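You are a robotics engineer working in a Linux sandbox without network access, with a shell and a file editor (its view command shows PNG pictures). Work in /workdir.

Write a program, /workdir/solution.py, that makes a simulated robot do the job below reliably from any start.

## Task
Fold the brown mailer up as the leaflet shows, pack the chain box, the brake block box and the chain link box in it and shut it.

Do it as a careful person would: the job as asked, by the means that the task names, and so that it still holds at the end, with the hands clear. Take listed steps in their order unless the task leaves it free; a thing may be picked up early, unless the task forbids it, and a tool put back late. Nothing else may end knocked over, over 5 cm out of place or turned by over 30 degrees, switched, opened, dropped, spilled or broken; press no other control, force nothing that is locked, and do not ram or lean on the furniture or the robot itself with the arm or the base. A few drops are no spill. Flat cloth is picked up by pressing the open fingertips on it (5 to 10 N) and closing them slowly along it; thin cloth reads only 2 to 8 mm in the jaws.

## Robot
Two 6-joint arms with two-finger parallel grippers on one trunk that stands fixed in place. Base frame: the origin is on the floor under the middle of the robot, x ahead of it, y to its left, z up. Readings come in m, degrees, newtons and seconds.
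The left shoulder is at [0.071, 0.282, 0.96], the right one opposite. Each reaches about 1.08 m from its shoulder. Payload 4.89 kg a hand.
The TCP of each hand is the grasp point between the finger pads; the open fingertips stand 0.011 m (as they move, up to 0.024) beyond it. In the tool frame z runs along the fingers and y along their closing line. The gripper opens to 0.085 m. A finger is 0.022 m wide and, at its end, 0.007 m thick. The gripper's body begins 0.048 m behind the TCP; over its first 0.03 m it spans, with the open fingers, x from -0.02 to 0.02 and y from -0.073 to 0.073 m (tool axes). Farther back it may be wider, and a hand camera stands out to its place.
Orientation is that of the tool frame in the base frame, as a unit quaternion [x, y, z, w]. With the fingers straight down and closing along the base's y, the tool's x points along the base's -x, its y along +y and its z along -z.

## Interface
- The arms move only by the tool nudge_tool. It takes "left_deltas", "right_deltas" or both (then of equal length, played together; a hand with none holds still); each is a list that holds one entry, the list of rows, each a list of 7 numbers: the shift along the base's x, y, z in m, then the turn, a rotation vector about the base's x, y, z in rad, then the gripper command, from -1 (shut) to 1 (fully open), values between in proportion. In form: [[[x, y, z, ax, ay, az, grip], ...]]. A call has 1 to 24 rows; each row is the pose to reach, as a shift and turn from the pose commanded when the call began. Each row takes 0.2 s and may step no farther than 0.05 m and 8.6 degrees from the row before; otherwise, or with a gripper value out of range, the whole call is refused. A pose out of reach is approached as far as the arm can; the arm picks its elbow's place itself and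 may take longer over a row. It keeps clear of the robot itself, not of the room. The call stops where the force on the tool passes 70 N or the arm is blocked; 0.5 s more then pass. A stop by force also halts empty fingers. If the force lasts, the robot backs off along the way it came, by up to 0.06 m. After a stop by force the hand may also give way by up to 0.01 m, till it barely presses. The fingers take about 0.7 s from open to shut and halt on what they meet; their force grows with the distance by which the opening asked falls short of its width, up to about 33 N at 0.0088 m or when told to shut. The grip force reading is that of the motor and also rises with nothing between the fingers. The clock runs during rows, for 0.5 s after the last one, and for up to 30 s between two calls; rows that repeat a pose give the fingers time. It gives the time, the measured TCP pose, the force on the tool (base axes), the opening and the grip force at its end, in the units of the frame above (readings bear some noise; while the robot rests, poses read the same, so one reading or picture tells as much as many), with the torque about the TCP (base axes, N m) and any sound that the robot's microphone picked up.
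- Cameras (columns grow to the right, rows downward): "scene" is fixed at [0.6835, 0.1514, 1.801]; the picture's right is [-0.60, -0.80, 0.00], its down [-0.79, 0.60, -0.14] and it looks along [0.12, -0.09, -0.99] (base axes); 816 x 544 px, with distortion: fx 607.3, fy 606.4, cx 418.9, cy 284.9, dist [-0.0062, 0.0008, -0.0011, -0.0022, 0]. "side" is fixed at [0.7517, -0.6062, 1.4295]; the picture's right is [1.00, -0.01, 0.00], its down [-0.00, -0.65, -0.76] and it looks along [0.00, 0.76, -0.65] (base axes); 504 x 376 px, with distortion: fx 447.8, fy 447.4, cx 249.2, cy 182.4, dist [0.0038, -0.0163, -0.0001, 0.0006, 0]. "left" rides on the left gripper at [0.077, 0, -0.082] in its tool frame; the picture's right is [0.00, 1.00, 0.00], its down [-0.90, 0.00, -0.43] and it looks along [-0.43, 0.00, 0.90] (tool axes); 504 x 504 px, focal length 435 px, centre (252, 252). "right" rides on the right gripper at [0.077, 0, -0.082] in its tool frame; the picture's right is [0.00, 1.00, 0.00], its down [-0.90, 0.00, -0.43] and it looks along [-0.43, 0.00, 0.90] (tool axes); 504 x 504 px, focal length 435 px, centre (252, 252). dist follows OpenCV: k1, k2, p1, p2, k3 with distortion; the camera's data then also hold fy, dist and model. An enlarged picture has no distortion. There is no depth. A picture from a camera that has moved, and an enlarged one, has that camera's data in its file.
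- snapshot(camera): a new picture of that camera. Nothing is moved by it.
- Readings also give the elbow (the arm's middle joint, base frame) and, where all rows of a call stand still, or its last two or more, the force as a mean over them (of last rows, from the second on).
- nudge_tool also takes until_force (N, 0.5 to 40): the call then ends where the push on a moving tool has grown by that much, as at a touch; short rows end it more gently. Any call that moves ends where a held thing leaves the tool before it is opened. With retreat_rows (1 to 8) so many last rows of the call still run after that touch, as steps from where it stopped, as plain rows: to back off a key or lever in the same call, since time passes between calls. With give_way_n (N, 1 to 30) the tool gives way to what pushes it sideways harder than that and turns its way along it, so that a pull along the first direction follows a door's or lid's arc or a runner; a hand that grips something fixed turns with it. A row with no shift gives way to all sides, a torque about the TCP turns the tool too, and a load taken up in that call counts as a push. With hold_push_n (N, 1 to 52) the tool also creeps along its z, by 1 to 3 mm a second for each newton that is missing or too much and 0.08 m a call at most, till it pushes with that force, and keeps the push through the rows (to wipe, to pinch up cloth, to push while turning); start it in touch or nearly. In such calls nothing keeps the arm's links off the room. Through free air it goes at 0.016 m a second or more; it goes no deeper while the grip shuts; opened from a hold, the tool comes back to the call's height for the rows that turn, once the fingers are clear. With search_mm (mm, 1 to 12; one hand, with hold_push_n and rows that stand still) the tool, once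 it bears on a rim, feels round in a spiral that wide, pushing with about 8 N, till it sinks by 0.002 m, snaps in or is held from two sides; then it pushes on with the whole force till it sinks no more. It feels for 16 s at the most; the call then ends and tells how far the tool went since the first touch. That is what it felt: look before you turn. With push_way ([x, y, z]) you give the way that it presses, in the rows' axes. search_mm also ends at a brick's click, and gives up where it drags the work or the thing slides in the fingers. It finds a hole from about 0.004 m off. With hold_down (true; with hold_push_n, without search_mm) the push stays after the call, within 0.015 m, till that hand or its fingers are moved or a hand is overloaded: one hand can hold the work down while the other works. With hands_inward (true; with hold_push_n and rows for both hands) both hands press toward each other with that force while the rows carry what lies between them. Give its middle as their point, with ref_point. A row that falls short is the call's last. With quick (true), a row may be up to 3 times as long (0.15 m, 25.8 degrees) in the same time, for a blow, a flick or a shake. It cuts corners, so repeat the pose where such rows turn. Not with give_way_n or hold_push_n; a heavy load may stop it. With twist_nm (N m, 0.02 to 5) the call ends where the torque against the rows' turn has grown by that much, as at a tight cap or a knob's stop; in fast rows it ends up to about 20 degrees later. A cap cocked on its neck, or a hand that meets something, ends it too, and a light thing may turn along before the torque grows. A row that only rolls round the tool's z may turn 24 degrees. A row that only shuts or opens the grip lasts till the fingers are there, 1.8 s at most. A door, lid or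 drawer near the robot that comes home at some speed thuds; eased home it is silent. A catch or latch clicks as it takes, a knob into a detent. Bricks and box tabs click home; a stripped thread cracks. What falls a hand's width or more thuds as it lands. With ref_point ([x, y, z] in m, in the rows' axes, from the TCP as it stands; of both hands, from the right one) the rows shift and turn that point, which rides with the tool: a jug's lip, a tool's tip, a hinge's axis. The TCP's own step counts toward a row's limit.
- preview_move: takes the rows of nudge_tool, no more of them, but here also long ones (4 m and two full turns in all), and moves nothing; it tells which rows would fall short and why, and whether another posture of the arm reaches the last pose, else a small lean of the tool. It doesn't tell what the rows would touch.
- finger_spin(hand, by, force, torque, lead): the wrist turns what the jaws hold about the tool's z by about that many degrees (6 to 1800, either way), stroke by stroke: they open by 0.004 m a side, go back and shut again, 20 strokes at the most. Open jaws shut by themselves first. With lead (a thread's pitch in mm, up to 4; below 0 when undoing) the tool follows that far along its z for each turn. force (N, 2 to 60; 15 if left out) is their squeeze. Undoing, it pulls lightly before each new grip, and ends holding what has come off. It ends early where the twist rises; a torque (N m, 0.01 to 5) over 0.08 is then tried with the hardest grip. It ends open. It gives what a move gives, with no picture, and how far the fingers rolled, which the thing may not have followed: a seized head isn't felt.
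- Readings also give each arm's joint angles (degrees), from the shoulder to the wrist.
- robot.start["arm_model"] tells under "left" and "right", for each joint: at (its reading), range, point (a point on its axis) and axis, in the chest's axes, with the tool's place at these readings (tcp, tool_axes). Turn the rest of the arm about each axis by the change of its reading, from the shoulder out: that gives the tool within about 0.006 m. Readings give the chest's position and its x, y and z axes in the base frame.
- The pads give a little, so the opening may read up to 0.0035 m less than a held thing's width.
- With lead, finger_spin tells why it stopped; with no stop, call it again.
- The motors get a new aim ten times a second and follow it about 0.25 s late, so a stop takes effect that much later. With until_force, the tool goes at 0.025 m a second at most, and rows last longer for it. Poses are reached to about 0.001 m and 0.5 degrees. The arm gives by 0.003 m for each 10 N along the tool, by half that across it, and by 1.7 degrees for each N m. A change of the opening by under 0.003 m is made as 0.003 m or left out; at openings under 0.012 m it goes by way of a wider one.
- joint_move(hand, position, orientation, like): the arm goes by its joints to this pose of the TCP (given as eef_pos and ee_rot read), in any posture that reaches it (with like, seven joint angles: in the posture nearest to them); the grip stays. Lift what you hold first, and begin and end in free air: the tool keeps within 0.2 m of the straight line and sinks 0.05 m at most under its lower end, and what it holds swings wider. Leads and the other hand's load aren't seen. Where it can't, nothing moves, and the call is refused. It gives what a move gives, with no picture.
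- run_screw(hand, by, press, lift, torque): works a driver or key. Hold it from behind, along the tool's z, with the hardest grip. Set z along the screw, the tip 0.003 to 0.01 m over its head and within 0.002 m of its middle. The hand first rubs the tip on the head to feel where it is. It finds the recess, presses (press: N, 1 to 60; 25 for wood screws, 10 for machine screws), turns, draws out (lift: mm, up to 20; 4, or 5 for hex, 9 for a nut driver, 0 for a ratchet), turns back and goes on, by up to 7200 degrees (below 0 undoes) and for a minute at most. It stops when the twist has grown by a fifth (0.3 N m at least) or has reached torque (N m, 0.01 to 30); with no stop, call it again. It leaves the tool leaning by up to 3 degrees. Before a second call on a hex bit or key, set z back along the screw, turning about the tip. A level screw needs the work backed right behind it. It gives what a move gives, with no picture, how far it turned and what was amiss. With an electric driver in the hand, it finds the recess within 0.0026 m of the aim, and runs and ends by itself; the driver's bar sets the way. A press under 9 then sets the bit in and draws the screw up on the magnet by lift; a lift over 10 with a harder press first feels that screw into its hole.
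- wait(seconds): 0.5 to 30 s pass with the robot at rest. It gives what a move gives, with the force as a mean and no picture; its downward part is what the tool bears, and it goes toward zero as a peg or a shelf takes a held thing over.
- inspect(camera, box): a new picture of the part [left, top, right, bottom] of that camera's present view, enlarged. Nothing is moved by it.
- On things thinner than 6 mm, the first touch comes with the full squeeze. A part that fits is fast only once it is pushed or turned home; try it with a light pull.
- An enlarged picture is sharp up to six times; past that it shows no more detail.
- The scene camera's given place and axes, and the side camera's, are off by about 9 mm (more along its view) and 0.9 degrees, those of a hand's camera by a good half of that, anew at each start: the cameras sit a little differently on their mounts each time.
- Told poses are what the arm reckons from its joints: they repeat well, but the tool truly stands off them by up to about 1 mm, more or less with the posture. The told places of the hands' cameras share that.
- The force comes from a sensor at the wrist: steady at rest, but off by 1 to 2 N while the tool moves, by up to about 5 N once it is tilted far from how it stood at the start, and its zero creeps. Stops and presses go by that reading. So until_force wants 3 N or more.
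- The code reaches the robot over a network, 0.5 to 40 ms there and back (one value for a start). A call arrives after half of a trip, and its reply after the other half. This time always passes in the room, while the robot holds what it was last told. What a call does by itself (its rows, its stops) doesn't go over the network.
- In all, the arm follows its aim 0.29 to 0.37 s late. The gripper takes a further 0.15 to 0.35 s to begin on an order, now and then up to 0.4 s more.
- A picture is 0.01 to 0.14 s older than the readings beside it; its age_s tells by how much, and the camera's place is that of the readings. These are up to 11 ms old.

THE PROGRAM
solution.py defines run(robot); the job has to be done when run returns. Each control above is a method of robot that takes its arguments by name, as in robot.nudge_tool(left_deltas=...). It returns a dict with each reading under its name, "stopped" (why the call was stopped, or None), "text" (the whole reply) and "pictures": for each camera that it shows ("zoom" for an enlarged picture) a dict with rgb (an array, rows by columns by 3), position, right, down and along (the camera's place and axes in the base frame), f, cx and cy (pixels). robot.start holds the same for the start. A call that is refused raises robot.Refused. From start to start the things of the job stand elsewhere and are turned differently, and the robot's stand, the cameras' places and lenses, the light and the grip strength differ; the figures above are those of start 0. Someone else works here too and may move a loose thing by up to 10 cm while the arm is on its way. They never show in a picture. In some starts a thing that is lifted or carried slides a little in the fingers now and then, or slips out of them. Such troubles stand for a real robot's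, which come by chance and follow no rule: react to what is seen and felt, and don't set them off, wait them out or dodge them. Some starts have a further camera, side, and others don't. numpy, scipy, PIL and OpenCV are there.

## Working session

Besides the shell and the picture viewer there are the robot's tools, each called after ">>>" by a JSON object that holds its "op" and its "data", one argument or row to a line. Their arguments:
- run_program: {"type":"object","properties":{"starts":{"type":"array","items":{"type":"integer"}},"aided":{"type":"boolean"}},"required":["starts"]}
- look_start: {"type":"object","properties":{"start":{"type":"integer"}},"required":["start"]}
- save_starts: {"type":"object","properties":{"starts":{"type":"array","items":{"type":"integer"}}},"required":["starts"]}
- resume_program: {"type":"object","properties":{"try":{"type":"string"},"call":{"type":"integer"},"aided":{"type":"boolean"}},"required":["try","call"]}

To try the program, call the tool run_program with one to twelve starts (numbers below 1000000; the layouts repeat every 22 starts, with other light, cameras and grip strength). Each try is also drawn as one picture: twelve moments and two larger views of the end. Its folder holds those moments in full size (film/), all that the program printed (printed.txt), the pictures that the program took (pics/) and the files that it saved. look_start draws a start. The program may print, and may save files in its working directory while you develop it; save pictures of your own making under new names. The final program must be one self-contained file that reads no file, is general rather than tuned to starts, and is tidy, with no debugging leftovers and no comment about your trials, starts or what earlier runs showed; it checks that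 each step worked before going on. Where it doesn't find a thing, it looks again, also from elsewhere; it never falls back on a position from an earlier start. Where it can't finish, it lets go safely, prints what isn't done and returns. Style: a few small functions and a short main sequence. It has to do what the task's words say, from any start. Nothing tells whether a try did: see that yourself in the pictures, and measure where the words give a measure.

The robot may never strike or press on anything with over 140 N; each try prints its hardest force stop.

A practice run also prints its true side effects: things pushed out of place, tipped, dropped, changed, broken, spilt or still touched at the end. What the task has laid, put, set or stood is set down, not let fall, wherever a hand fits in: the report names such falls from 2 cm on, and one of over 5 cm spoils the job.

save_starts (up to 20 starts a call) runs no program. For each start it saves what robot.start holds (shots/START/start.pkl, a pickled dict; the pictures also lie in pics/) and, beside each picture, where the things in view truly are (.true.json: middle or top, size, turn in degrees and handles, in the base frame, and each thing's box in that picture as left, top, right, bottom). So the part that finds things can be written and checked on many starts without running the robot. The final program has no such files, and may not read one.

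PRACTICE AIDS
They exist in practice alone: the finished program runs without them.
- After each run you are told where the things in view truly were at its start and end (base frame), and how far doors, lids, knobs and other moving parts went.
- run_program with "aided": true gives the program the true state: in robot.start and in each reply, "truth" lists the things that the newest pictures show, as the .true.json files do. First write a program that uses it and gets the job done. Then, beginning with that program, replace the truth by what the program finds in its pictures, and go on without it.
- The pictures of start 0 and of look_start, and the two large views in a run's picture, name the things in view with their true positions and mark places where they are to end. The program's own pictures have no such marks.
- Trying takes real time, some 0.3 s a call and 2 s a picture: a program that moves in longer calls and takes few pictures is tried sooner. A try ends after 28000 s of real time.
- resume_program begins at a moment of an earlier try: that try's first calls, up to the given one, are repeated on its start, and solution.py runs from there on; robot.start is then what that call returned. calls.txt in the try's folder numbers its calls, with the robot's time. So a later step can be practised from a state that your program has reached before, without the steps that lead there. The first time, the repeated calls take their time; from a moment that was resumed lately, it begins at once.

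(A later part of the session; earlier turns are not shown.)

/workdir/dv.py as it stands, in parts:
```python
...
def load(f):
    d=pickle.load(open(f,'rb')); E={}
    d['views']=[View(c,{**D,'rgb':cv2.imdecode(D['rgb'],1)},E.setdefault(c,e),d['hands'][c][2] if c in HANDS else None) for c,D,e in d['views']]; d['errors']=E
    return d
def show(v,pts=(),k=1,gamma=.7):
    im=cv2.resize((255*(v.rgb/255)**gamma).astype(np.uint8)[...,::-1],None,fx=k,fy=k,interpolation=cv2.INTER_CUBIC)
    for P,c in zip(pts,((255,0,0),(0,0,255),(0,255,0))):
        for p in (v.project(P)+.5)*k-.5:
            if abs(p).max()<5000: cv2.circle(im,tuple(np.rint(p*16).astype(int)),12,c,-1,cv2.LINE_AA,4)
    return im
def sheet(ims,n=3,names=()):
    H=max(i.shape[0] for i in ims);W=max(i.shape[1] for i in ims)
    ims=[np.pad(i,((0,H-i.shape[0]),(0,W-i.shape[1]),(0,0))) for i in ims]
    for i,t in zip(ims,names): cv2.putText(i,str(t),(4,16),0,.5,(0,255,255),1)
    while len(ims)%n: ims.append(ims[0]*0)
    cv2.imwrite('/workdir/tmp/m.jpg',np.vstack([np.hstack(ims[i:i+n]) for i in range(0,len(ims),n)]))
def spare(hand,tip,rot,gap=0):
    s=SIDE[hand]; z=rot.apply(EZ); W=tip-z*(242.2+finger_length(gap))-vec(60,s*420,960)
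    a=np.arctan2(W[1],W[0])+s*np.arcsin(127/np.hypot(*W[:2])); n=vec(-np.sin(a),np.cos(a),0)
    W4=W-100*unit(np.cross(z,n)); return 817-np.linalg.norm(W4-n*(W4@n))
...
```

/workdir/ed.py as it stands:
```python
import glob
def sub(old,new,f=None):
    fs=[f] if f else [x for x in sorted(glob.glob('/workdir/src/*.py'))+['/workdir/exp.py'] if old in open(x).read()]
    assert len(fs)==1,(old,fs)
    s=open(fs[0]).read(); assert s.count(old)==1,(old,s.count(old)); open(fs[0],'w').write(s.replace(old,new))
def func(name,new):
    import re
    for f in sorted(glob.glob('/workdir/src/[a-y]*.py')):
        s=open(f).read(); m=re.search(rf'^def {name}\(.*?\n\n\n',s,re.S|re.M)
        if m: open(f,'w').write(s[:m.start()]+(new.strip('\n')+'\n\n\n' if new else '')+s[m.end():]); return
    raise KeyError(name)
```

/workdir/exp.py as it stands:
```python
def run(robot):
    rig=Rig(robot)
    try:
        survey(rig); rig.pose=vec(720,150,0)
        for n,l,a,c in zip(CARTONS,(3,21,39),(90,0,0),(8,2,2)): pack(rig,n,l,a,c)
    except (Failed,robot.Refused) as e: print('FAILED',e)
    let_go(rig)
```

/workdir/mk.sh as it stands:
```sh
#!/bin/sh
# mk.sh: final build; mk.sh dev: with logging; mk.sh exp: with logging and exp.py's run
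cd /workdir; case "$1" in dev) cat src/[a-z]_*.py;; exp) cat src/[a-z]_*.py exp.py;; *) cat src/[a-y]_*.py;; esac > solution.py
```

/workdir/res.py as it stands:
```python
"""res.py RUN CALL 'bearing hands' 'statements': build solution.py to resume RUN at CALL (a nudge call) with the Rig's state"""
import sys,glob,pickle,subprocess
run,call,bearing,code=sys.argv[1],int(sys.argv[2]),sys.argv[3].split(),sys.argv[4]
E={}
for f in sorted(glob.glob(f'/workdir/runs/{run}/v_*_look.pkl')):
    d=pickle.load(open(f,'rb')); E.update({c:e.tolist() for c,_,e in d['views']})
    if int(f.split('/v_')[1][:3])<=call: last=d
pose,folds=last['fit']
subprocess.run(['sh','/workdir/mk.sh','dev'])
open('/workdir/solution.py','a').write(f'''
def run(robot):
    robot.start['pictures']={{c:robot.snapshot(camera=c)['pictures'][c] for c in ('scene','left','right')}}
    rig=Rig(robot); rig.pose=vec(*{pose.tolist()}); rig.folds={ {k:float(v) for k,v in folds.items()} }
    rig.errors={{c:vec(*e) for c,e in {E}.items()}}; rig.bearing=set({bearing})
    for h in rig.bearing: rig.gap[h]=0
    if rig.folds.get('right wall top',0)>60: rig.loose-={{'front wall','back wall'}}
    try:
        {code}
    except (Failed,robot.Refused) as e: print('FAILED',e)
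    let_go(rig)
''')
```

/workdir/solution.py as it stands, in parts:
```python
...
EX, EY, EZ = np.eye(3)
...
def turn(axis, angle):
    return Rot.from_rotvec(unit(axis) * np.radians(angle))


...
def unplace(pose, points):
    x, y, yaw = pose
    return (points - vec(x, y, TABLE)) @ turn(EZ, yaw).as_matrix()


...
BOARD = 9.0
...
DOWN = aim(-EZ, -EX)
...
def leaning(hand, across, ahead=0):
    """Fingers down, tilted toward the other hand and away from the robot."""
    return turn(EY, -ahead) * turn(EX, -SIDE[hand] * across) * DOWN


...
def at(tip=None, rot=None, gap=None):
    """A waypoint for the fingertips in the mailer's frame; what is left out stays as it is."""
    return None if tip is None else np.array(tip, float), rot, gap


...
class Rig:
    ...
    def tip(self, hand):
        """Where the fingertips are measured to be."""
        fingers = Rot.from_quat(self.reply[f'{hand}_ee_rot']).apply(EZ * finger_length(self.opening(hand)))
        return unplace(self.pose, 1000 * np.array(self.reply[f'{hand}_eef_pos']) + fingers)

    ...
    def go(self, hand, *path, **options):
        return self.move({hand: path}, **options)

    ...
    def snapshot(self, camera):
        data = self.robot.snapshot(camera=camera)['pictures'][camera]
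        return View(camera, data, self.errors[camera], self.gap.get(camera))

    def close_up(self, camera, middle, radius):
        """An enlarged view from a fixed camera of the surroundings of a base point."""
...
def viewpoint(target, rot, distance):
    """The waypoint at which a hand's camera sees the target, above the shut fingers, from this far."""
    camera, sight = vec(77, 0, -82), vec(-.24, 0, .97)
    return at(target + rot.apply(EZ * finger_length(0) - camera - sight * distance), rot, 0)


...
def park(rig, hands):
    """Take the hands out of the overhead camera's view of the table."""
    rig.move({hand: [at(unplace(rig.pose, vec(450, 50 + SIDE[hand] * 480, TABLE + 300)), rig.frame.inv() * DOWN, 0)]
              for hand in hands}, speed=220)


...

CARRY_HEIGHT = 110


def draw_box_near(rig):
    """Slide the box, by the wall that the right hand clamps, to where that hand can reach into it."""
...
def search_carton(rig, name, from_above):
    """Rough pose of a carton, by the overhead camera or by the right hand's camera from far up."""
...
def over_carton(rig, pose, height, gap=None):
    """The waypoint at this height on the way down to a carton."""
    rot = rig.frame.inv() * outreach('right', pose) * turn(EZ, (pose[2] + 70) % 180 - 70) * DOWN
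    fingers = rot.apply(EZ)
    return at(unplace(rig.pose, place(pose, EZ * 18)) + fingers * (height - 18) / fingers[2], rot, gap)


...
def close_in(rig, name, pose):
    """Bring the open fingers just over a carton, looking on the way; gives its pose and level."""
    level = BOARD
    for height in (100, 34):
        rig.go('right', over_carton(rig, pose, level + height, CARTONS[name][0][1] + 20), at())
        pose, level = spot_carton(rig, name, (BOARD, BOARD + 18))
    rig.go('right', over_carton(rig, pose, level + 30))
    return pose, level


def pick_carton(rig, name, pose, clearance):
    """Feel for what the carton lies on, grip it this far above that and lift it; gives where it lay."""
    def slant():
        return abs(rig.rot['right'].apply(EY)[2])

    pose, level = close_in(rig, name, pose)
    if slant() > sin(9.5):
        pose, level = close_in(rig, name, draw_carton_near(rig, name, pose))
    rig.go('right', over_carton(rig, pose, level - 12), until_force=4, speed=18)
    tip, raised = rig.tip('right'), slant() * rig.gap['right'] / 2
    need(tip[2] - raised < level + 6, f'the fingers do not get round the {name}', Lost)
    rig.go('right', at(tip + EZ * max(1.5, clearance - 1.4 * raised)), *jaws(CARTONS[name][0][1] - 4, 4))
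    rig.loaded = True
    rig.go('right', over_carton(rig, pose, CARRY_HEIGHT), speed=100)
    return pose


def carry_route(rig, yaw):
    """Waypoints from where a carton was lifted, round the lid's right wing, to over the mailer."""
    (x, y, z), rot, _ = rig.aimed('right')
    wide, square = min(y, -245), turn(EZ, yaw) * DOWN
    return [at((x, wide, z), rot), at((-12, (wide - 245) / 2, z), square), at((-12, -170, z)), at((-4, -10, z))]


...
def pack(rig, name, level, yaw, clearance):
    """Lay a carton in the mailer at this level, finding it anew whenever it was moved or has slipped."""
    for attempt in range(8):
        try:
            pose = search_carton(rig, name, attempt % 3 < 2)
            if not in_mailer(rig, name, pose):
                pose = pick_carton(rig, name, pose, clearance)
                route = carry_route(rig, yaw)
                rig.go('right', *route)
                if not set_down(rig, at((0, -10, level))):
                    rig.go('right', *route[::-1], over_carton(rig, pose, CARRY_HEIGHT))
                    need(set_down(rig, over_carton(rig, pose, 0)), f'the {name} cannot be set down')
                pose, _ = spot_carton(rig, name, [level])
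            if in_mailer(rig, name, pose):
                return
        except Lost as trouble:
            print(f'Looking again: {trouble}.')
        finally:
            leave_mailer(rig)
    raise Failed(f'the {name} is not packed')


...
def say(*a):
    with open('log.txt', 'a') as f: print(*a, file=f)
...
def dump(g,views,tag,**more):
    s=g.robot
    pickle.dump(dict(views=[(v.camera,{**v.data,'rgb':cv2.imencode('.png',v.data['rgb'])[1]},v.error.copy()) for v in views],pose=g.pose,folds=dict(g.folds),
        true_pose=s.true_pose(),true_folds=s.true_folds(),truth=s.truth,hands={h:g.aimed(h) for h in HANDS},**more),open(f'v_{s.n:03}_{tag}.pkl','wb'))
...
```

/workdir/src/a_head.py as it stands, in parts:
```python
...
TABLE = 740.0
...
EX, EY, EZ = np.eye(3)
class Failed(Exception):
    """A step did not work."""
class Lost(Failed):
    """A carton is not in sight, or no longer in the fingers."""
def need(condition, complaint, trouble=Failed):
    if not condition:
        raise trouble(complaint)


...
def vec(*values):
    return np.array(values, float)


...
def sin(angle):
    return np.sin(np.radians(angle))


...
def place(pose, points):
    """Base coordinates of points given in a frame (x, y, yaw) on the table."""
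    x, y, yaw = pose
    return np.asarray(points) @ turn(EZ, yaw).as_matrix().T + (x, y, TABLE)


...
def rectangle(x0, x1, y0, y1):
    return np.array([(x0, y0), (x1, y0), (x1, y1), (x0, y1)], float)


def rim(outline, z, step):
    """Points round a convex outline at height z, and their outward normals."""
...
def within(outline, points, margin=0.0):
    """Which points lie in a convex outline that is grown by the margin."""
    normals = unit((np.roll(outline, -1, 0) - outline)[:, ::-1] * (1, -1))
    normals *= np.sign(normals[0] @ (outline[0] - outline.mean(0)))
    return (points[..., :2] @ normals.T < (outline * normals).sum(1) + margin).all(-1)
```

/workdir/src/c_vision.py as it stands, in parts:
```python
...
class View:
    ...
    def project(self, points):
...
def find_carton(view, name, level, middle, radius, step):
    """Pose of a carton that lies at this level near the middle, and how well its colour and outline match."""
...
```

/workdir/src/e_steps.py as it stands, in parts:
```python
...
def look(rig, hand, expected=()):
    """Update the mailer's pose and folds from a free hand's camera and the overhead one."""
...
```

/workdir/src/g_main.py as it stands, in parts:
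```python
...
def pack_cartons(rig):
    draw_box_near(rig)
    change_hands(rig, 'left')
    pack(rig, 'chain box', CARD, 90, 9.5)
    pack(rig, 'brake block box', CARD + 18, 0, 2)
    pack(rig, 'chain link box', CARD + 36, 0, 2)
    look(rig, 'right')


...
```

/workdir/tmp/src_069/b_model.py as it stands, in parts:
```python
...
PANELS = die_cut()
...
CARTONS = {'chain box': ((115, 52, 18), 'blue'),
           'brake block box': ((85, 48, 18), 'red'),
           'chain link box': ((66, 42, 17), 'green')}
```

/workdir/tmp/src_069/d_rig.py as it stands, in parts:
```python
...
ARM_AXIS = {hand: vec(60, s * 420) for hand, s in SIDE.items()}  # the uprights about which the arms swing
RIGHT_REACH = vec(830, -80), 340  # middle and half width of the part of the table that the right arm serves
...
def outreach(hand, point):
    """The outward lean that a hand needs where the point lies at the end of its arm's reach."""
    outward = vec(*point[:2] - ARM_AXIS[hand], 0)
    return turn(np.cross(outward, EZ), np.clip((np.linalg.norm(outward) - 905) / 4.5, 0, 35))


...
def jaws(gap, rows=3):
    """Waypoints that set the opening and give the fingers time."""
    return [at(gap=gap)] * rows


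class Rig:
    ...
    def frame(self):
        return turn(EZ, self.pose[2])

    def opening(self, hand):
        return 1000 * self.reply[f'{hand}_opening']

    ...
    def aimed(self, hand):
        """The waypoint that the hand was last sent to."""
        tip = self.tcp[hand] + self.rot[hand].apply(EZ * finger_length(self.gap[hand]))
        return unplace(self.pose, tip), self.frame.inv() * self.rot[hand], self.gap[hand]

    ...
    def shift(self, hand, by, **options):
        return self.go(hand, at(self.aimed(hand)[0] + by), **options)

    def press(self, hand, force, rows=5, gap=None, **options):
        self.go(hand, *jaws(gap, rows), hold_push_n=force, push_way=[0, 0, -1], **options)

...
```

```bash
cd /workdir && grep -h 'pack:\|pick_carton:13\|set_down:3' runs/06[4-9]*/log.txt runs/070*/log.txt | grep -E 'b=\([^)]*\)t([3-9]|[1-9][0-9])|thud' | cut -c1-140; python3 - <<'E'
import pickle,glob
d=pickle.load(open(sorted(glob.glob('/workdir/runs/070_start63/v_*carton.pkl'))[-1],'rb')); print(d['truth']['chain box'], d['truth'].keys())
E
cat > t1.py <<'E'
from dv import *
ims=[]
for f in ('runs/070_start63/v_212_carton.pkl','runs/070_start63/v_231_carton.pkl'):
    ims.append(show(load(f)['views'][0]))
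d=load('runs/070_start60/v_209_carton.pkl'); v=d['views'][0]; c=v.project(vec(753,-108,760)).astype(int)
ims.append(show(v,k=3)[c[1]*3-252:c[1]*3+252,c[0]*3-252:c[0]*3+252])
sheet(ims,3)
E
python3 t1.py
```

```text
29 pack:7 R(-4,-10,111) F(0,0,-3) o52.0 cb=(-5,-6,107)t6
222 pack:7 R(-4,-10,110) F(0,1,-3) o51.6 cb=(-4,-6,110)t3 liw=87
223 set_down:3 R(0,-10,27) F(-1,0,-3) o51.6 cb=(-1,-7,27)t3 riw=92 >> stopped in row 22 (right hand): the force on the tool changed by as mu
214 pack:7 R(-4,-10,110) F(0,-2,-3) o51.5 cb=(-4,-7,108)t17 M=2,1,1 l=-13 rw=9
215 set_down:3 R(-1,-10,29) F(1,0,-2) o51.5 cb=(-1,-7,27)t15 M=2,0,1 >> stopped in row 22 (right hand): the force on the tool changed by as 
213 pack:7 R(-3,-10,110) F(0,0,-3) o51.6 cb=(-5,-7,110)t3
214 set_down:3 R(-1,-10,28) o51.6 cb=(-2,-7,28)t3 fw=90 >> stopped in row 22 (right hand): the force on the tool changed by as much as was a
218 pack:8 R(-3,-10,111) F(0,0,-3) o51.9 cb=(-3,-6,109)t7
219 set_down:3 R(1,-10,21) F(-1,1,-4) o51.7 cb=(1,-6,19)t3 bw=87 >> stopped in row 24 (right hand): the force on the tool changed by as much
250 pack:8 R(115,-370,109) o38.4 bbb=(5,-12,30) clb=(175,-390,17) >> heard: thud | stopped in row 6 (right hand): the held thing left the to
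219 pack:8 R(-11,-149,110) o48.4 cb=(-12,-194,9) >> heard: thud | stopped in row 11 (right hand): the held thing left the tool; the commande
{'name': 'chain box', 'centre': [0.655, 0.011, 0.749], 'size': [0.115, 0.052, 0.018], 'yaw': 90.0, 'tilt': 0, 'foot_top_z': [0.74, 0.758], 'call': 268} dict_keys(['brown mailer', 'chain box', 'brown mailer inside', 'brake block box', 'chain link box', 'brown mailer left wall top', 'brown mailer left outer wall', 'brown mailer left front ear', 'brown mailer left inner wall', 'brown mailer left back ear', 'brown mailer front wall', 'brown mailer back wall', 'brown mailer left lid wing', 'brown mailer right front ear', 'brown mailer lid', 'brown mailer right outer wall', 'brown mailer right back ear', 'brown mailer tuck flap', 'brown mailer right wall top', 'brown mailer right inner wall', 'brown mailer right lid wing', 'order board'])
```

View /workdir/tmp/m.jpg

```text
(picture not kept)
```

```bash
cd /workdir && cp -r src tmp/src_070 && cat > e1.py <<'E'
from ed import *
sub("CARRY_HEIGHT = 110\n","CARRY_HEIGHT = 98  # clears the mailer's walls\nLOW_CARRY = 48  # clears the other cartons\n")
sub("(BOARD, BOARD + 18))","(0, BOARD, 18, BOARD + 18))")
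sub("over_carton(rig, pose, CARRY_HEIGHT), speed=100)","over_carton(rig, pose, max(LOW_CARRY, level + 25)), speed=100)")
sub("at((-12, (wide - 245) / 2, z), square), at((-12, -170, z)), at((-4, -10, z))]","at((10, -245, z), square), at((-4, -185, CARRY_HEIGHT)),\n            at((-4, -10, CARRY_HEIGHT))]")
sub("rig.go('right', *route[::-1], over_carton(rig, pose, CARRY_HEIGHT))","rig.go('right', *route[::-1], over_carton(rig, pose, LOW_CARRY))")
E
python3 e1.py
cat > drop.py <<'E'
def shots(rig,name,tag):
    t=rig.robot.truth[name]; c=vec(*t['centre'])*1000; m=unplace(rig.pose,c); views=[]
    rig.go('right',at((*rig.tip('right')[:2],170)))
    for yaw,across,ahead in ((0,0,0),(45,25,10)):
        rig.go('right',viewpoint(m,turn(EZ,yaw)*leaning('right',across,ahead),300),at()); views.append(rig.snapshot('right'))
    park(rig,['right']); views.append(rig.close_up('scene',c,150)); t=rig.robot.truth[name]
    say('DROP',tag,name,unplace(rig.pose,vec(*t['centre'])*1000),t['yaw'],t['tilt'],t['foot_top_z']); dump(rig,views,'drop',name=name)
def drop(rig,name,yaw,clear,x,y,z,way=(0,1,0)):
    pose=search_carton(rig,name,True); pick_carton(rig,name,pose,clear); rig.loaded=False
    p=vec(x,y,z); w=vec(*way)*30; g=rig.gap['right']; sq=turn(EZ,yaw)*DOWN
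    rig.go('right',at((*rig.tip('right')[:2],z)),at(p-2*w,sq)); rig.go('right',at(p-w,gap=g+9),at(p),at(p+w),at(p+2*w))
    shots(rig,name,(x,y,z))
E
sed -i 's|^open(./workdir/solution.py.,.a.).write(f|open("/workdir/solution.py","a").write(open("/workdir/drop.py").read()+f|' res.py
python3 res.py 070_start63 209 left "drop(rig,'chain link box',0,2,200,-300,48,(-1,0,0)); drop(rig,'brake block box',0,2,-4,-110,98); drop(rig,'chain box',90,9.5,-4,-100,98)"; tail -32 solution.py | head -8
```

```text
    return c
_fc=find_carton
def find_carton(view,name,level,*a):
    p,sc=_fc(view,name,level,*a); t=RIG.robot.truth.get(name); dump(RIG,[view],'carton',name=name); e=p.copy()
    if t: e-=vec(t['centre'][0]*1000,t['centre'][1]*1000,t['yaw']); e[2]=(e[2]+90)%180-90
    say(f"  {short(name)}@{level:.0f} {sc:.2f}",e); return p,sc
_cal=calibrate
def calibrate(views):
```

>>> {"op": "resume_program", "data": {
  "try": "070_start63",
  "call": 209,
  "aided": true
}}

```text
start 63: the program ran to its end; ended at 503 s after 28 calls; force stops 0; side effects: none; picture: runs/071_start63/film.png
truly, at the start (base frame, m): brown mailer middle [0.722, 0.28, 0.741], turned -75.0 degrees; chain box middle [0.785, -0.078, 0.758], turned 100.0 degrees; brown mailer inside top [0.726, 0.281, 0.743], turned -75.0 degrees; brake block box middle [0.871, -0.062, 0.758], turned 95.0 degrees; chain link box middle [0.957, -0.059, 0.757], turned 102.0 degrees; brown mailer left wall top middle [0.678, 0.444, 0.741], turned to 0.0 degrees (shut 90.0, open 0.0); brown mailer left outer wall middle [0.688, 0.405, 0.741], turned to -0.0 degrees (shut 90.0, open 0.0); brown mailer left front ear middle [0.604, 0.367, 0.741], turned to -0.0 degrees (shut 90.0, open 0.0);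 brown mailer left inner wall middle [0.668, 0.482, 0.741], turned to 0.0 degrees (shut 90.0, open 0.0); brown mailer left back ear middle [0.781, 0.414, 0.741], turned to 0.0 degrees (shut 90.0, open 0.0); brown mailer front wall middle [0.632, 0.256, 0.741], turned to 0.0 degrees (shut 90.0, open 0.0); brown mailer back wall middle [0.812, 0.304, 0.741], turned to -0.0 degrees (shut 90.0, open 0.0); brown mailer left lid wing middle [0.872, 0.432, 0.741], turned to 0.0 degrees (shut 90.0, open 0.0); brown mailer right front ear middle [0.663, 0.145, 0.741], turned to -0.0 degrees (shut 90.0, open 0.0); brown mailer lid middle [0.9, 0.327, 0.741], turned to -0.0 degrees (shut 90.0, open 0.0); brown mailer right outer wall middle [0.755, 0.154, 0.741], turned to -0.0 degrees (shut 90.0, open 0.0)
truly, at the end (base frame, m): brown mailer middle [0.668, 0.203, 0.741], turned -89.0 degrees; chain box middle [0.785, -0.078, 0.758], turned 100.0 degrees; brown mailer inside top [0.672, 0.203, 0.743], turned -89.0 degrees; brake block box middle [0.851, -0.064, 0.758], turned 96.0 degrees; chain link box middle [0.897, -0.072, 0.757], turned 96.0 degrees; brown mailer left wall top middle [0.667, 0.293, 0.814], turned to 92.4 degrees (shut 90.0, open 0.0); brown mailer left lid wing middle [0.735, 0.313, 0.868], turned to 5.3 degrees (shut 90.0, open 0.0); brown mailer left front ear middle [0.636, 0.293, 0.777], turned to 89.5 degrees (shut 90.0, open 0.0); brown mailer left outer wall middle [0.667, 0.297, 0.778], turned to 89.6 degrees (shut 90.0, open 0.0); brown mailer left inner wall middle [0.667, 0.29, 0.778], turned to 87.1 degrees (shut 90.0, open 0.0); brown mailer left back ear middle [0.698, 0.294, 0.776], turned to 89.5 degrees (shut 90.0, open 0.0)
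truly, parts that move: brown mailer left wall top turns from 90 (shut) to 0 (open) degrees: 0 at the start, -0.1 to 94.6 on the way, 92.4 at the end; brown mailer left outer wall turns from 90 (shut) to 0 (open) degrees: -0 at the start, -0 to 90.4 on the way, 89.6 at the end; brown mailer left front ear turns from 90 (shut) to 0 (open) degrees: -0 at the start, -6.3 to 164.3 on the way, 89.5 at the end; brown mailer left inner wall turns from 90 (shut) to 0 (open) degrees: 0 at the start, 0 to 150 on the way, 87.1 at the end; brown mailer left back ear turns from 90 (shut) to 0 (open) degrees: 0 at the start, 0 to 164.2 on the way, 89.5 at the end; brown mailer front wall turns from 90 (shut) to 0 (open) degrees: 0 at the start, -4.5 to 138.2 on the way, 89.7 at the end; brown mailer back wall turns from 90 (shut) to 0 (open) degrees: -0 at the start, -1.6 to 130.2 on the way, 90.4 at the end; brown mailer left lid wing turns from 90 (shut) to 0 (open) degrees: 0 at the start, -0.1 to 5.9 on the way, 5.3 at the end
FAILED the fingers do not get round the chain link box
```

```bash
cd /workdir; ./G 071_start63 | cut -c1-140; echo; ./G 070_start52 250 275 | cut -c1-140
```

```text
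1 park:2 R(-212,-637,300) M=1,1,0 bw=90 fw=90 l=-15 lbe=90 lfe=90 liw=87 low=90 lw=5 lwt=94 rfe=90 riw=88
  clb@9 1.04 [-2.  2. -2.]
3 close_in:4 R(268,-267,109) o62.0 M=1,1,1
  clb@0 1.26 [1.  2.8 0.5]
  clb@9 1.31 [ 1.  -1.7  0.5]
  clb@18 1.18 [-0.5 -7.7  0.5]
  clb@27 0.85 [  1.  -12.2   0.5]
5 close_in:4 R(286,-265,43) o62.0
  clb@0 1.15 [0.9 3.5 0.5]
  clb@9 1.26 [ 0.9 -2.5  0.5]
  clb@18 0.98 [ -0.6 -11.5  -2. ]
  clb@27 0.73 [ -3.6 -16.    0.5]
7 close_in:6 R(286,-264,39) o62.0
8 draw_carton_near:7 R(322,-257,44)
9 draw_carton_near:8 R(333,-253,15)
10 draw_carton_near:9 R(266,-269,16) bbb=(185,-267,18) clb=(231,-274,17) lwt=93
11 draw_carton_near:10 R(269,-269,42)
12 close_in:4 R(234,-276,110) o62.0
  clb@0 0.94 [ 0.2  1.2 -1. ]
  clb@9 1.01 [ 0.2 -3.3 -1. ]
  clb@18 0.94 [ 1.7 -6.3 -1. ]
  clb@27 0.77 [  1.7 -10.8   1.5]
14 close_in:4 R(231,-278,43) o62.0
  clb@0 1.02 [-1.4  4.1 -1. ]
  clb@9 1.07 [ 0.1 -3.4  1.5]
  clb@18 0.90 [ -1.4 -12.4  -1. ]
  clb@27 0.74 [-10.4  -9.4  -6. ]
16 close_in:6 R(231,-278,39) o62.0
17 pick_carton:8 R(230,-278,26) o62.0 >> touch6
18 release:4 R(231,-278,27) o77.2
19 back_out:1 R(231,-278,96) o77.2
20 rise:2 R(0,-278,240) o77.2 M=1,1,0
21 park:2 R(-212,-637,299)
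22 release:4 L(-26,91,49) F(1,1,3) o24.4 M=1,-2,1 lwt=92
23 back_out:1 L(-66,91,106) o24.8 M=-1,-2,2 rwt=92
24 rise:2 L(-67,91,240) o24.8 tf=-1
25 park:2 L(-224,323,299)

  clb@9 1.33 [-0.6  1.  -1. ]
  clb@27 0.95 [-8.1  8.5 -1. ]
251 close_in:4 R(293,-330,43) o62.7
  clb@9 1.32 [-0.1  0.5 -1. ]
  clb@27 0.79 [-13.6  14.    1.5]
253 close_in:6 R(294,-330,39) o62.4
254 draw_carton_near:7 R(327,-315,43) F(1,-2,-1)
255 draw_carton_near:8 R(338,-312,15) F(1,-2,0)
256 draw_carton_near:9 R(275,-339,16) clb=(243,-352,17)
257 draw_carton_near:10 R(278,-337,42) clb=(243,-353,17)
258 close_in:4 R(245,-352,109) o62.4
  clb@9 1.33 [0.6 1.  1. ]
  clb@27 0.94 [-3.9 11.5  1. ]
260 close_in:4 R(244,-352,43) o62.4
  clb@9 1.30 [0.8 2.  1. ]
  clb@27 0.78 [-9.7 15.5  1. ]
262 close_in:6 R(244,-351,39) o62.4
263 pick_carton:8 R(244,-351,9) o62.7 >> touch11
264 pick_carton:11 R(245,-351,11) o41.6 clb=(244,-352,18)
265 pick_carton:13 R(243,-350,110) o41.6 clb=(243,-351,116)
266 pack:8 R(-3,-10,110) o41.6 clb=(-3,-10,117)t1
267 set_down:3 R(1,-10,41) o41.6 clb=(2,-10,48)
268 set_down:6 R(2,-11,41) o48.0 clb=(3,-10,48)
269 set_down:7 R(-3,-10,110) o48.0
  clb@39 1.09 [ 0.5  1.5 -1. ]
271 leave_mailer:3 R(-23,-170,110) o48.0
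  fit 0.43
275 crease_wing:7 R(106,-129,99) F(0,3,-4) M=1,-1,0
```

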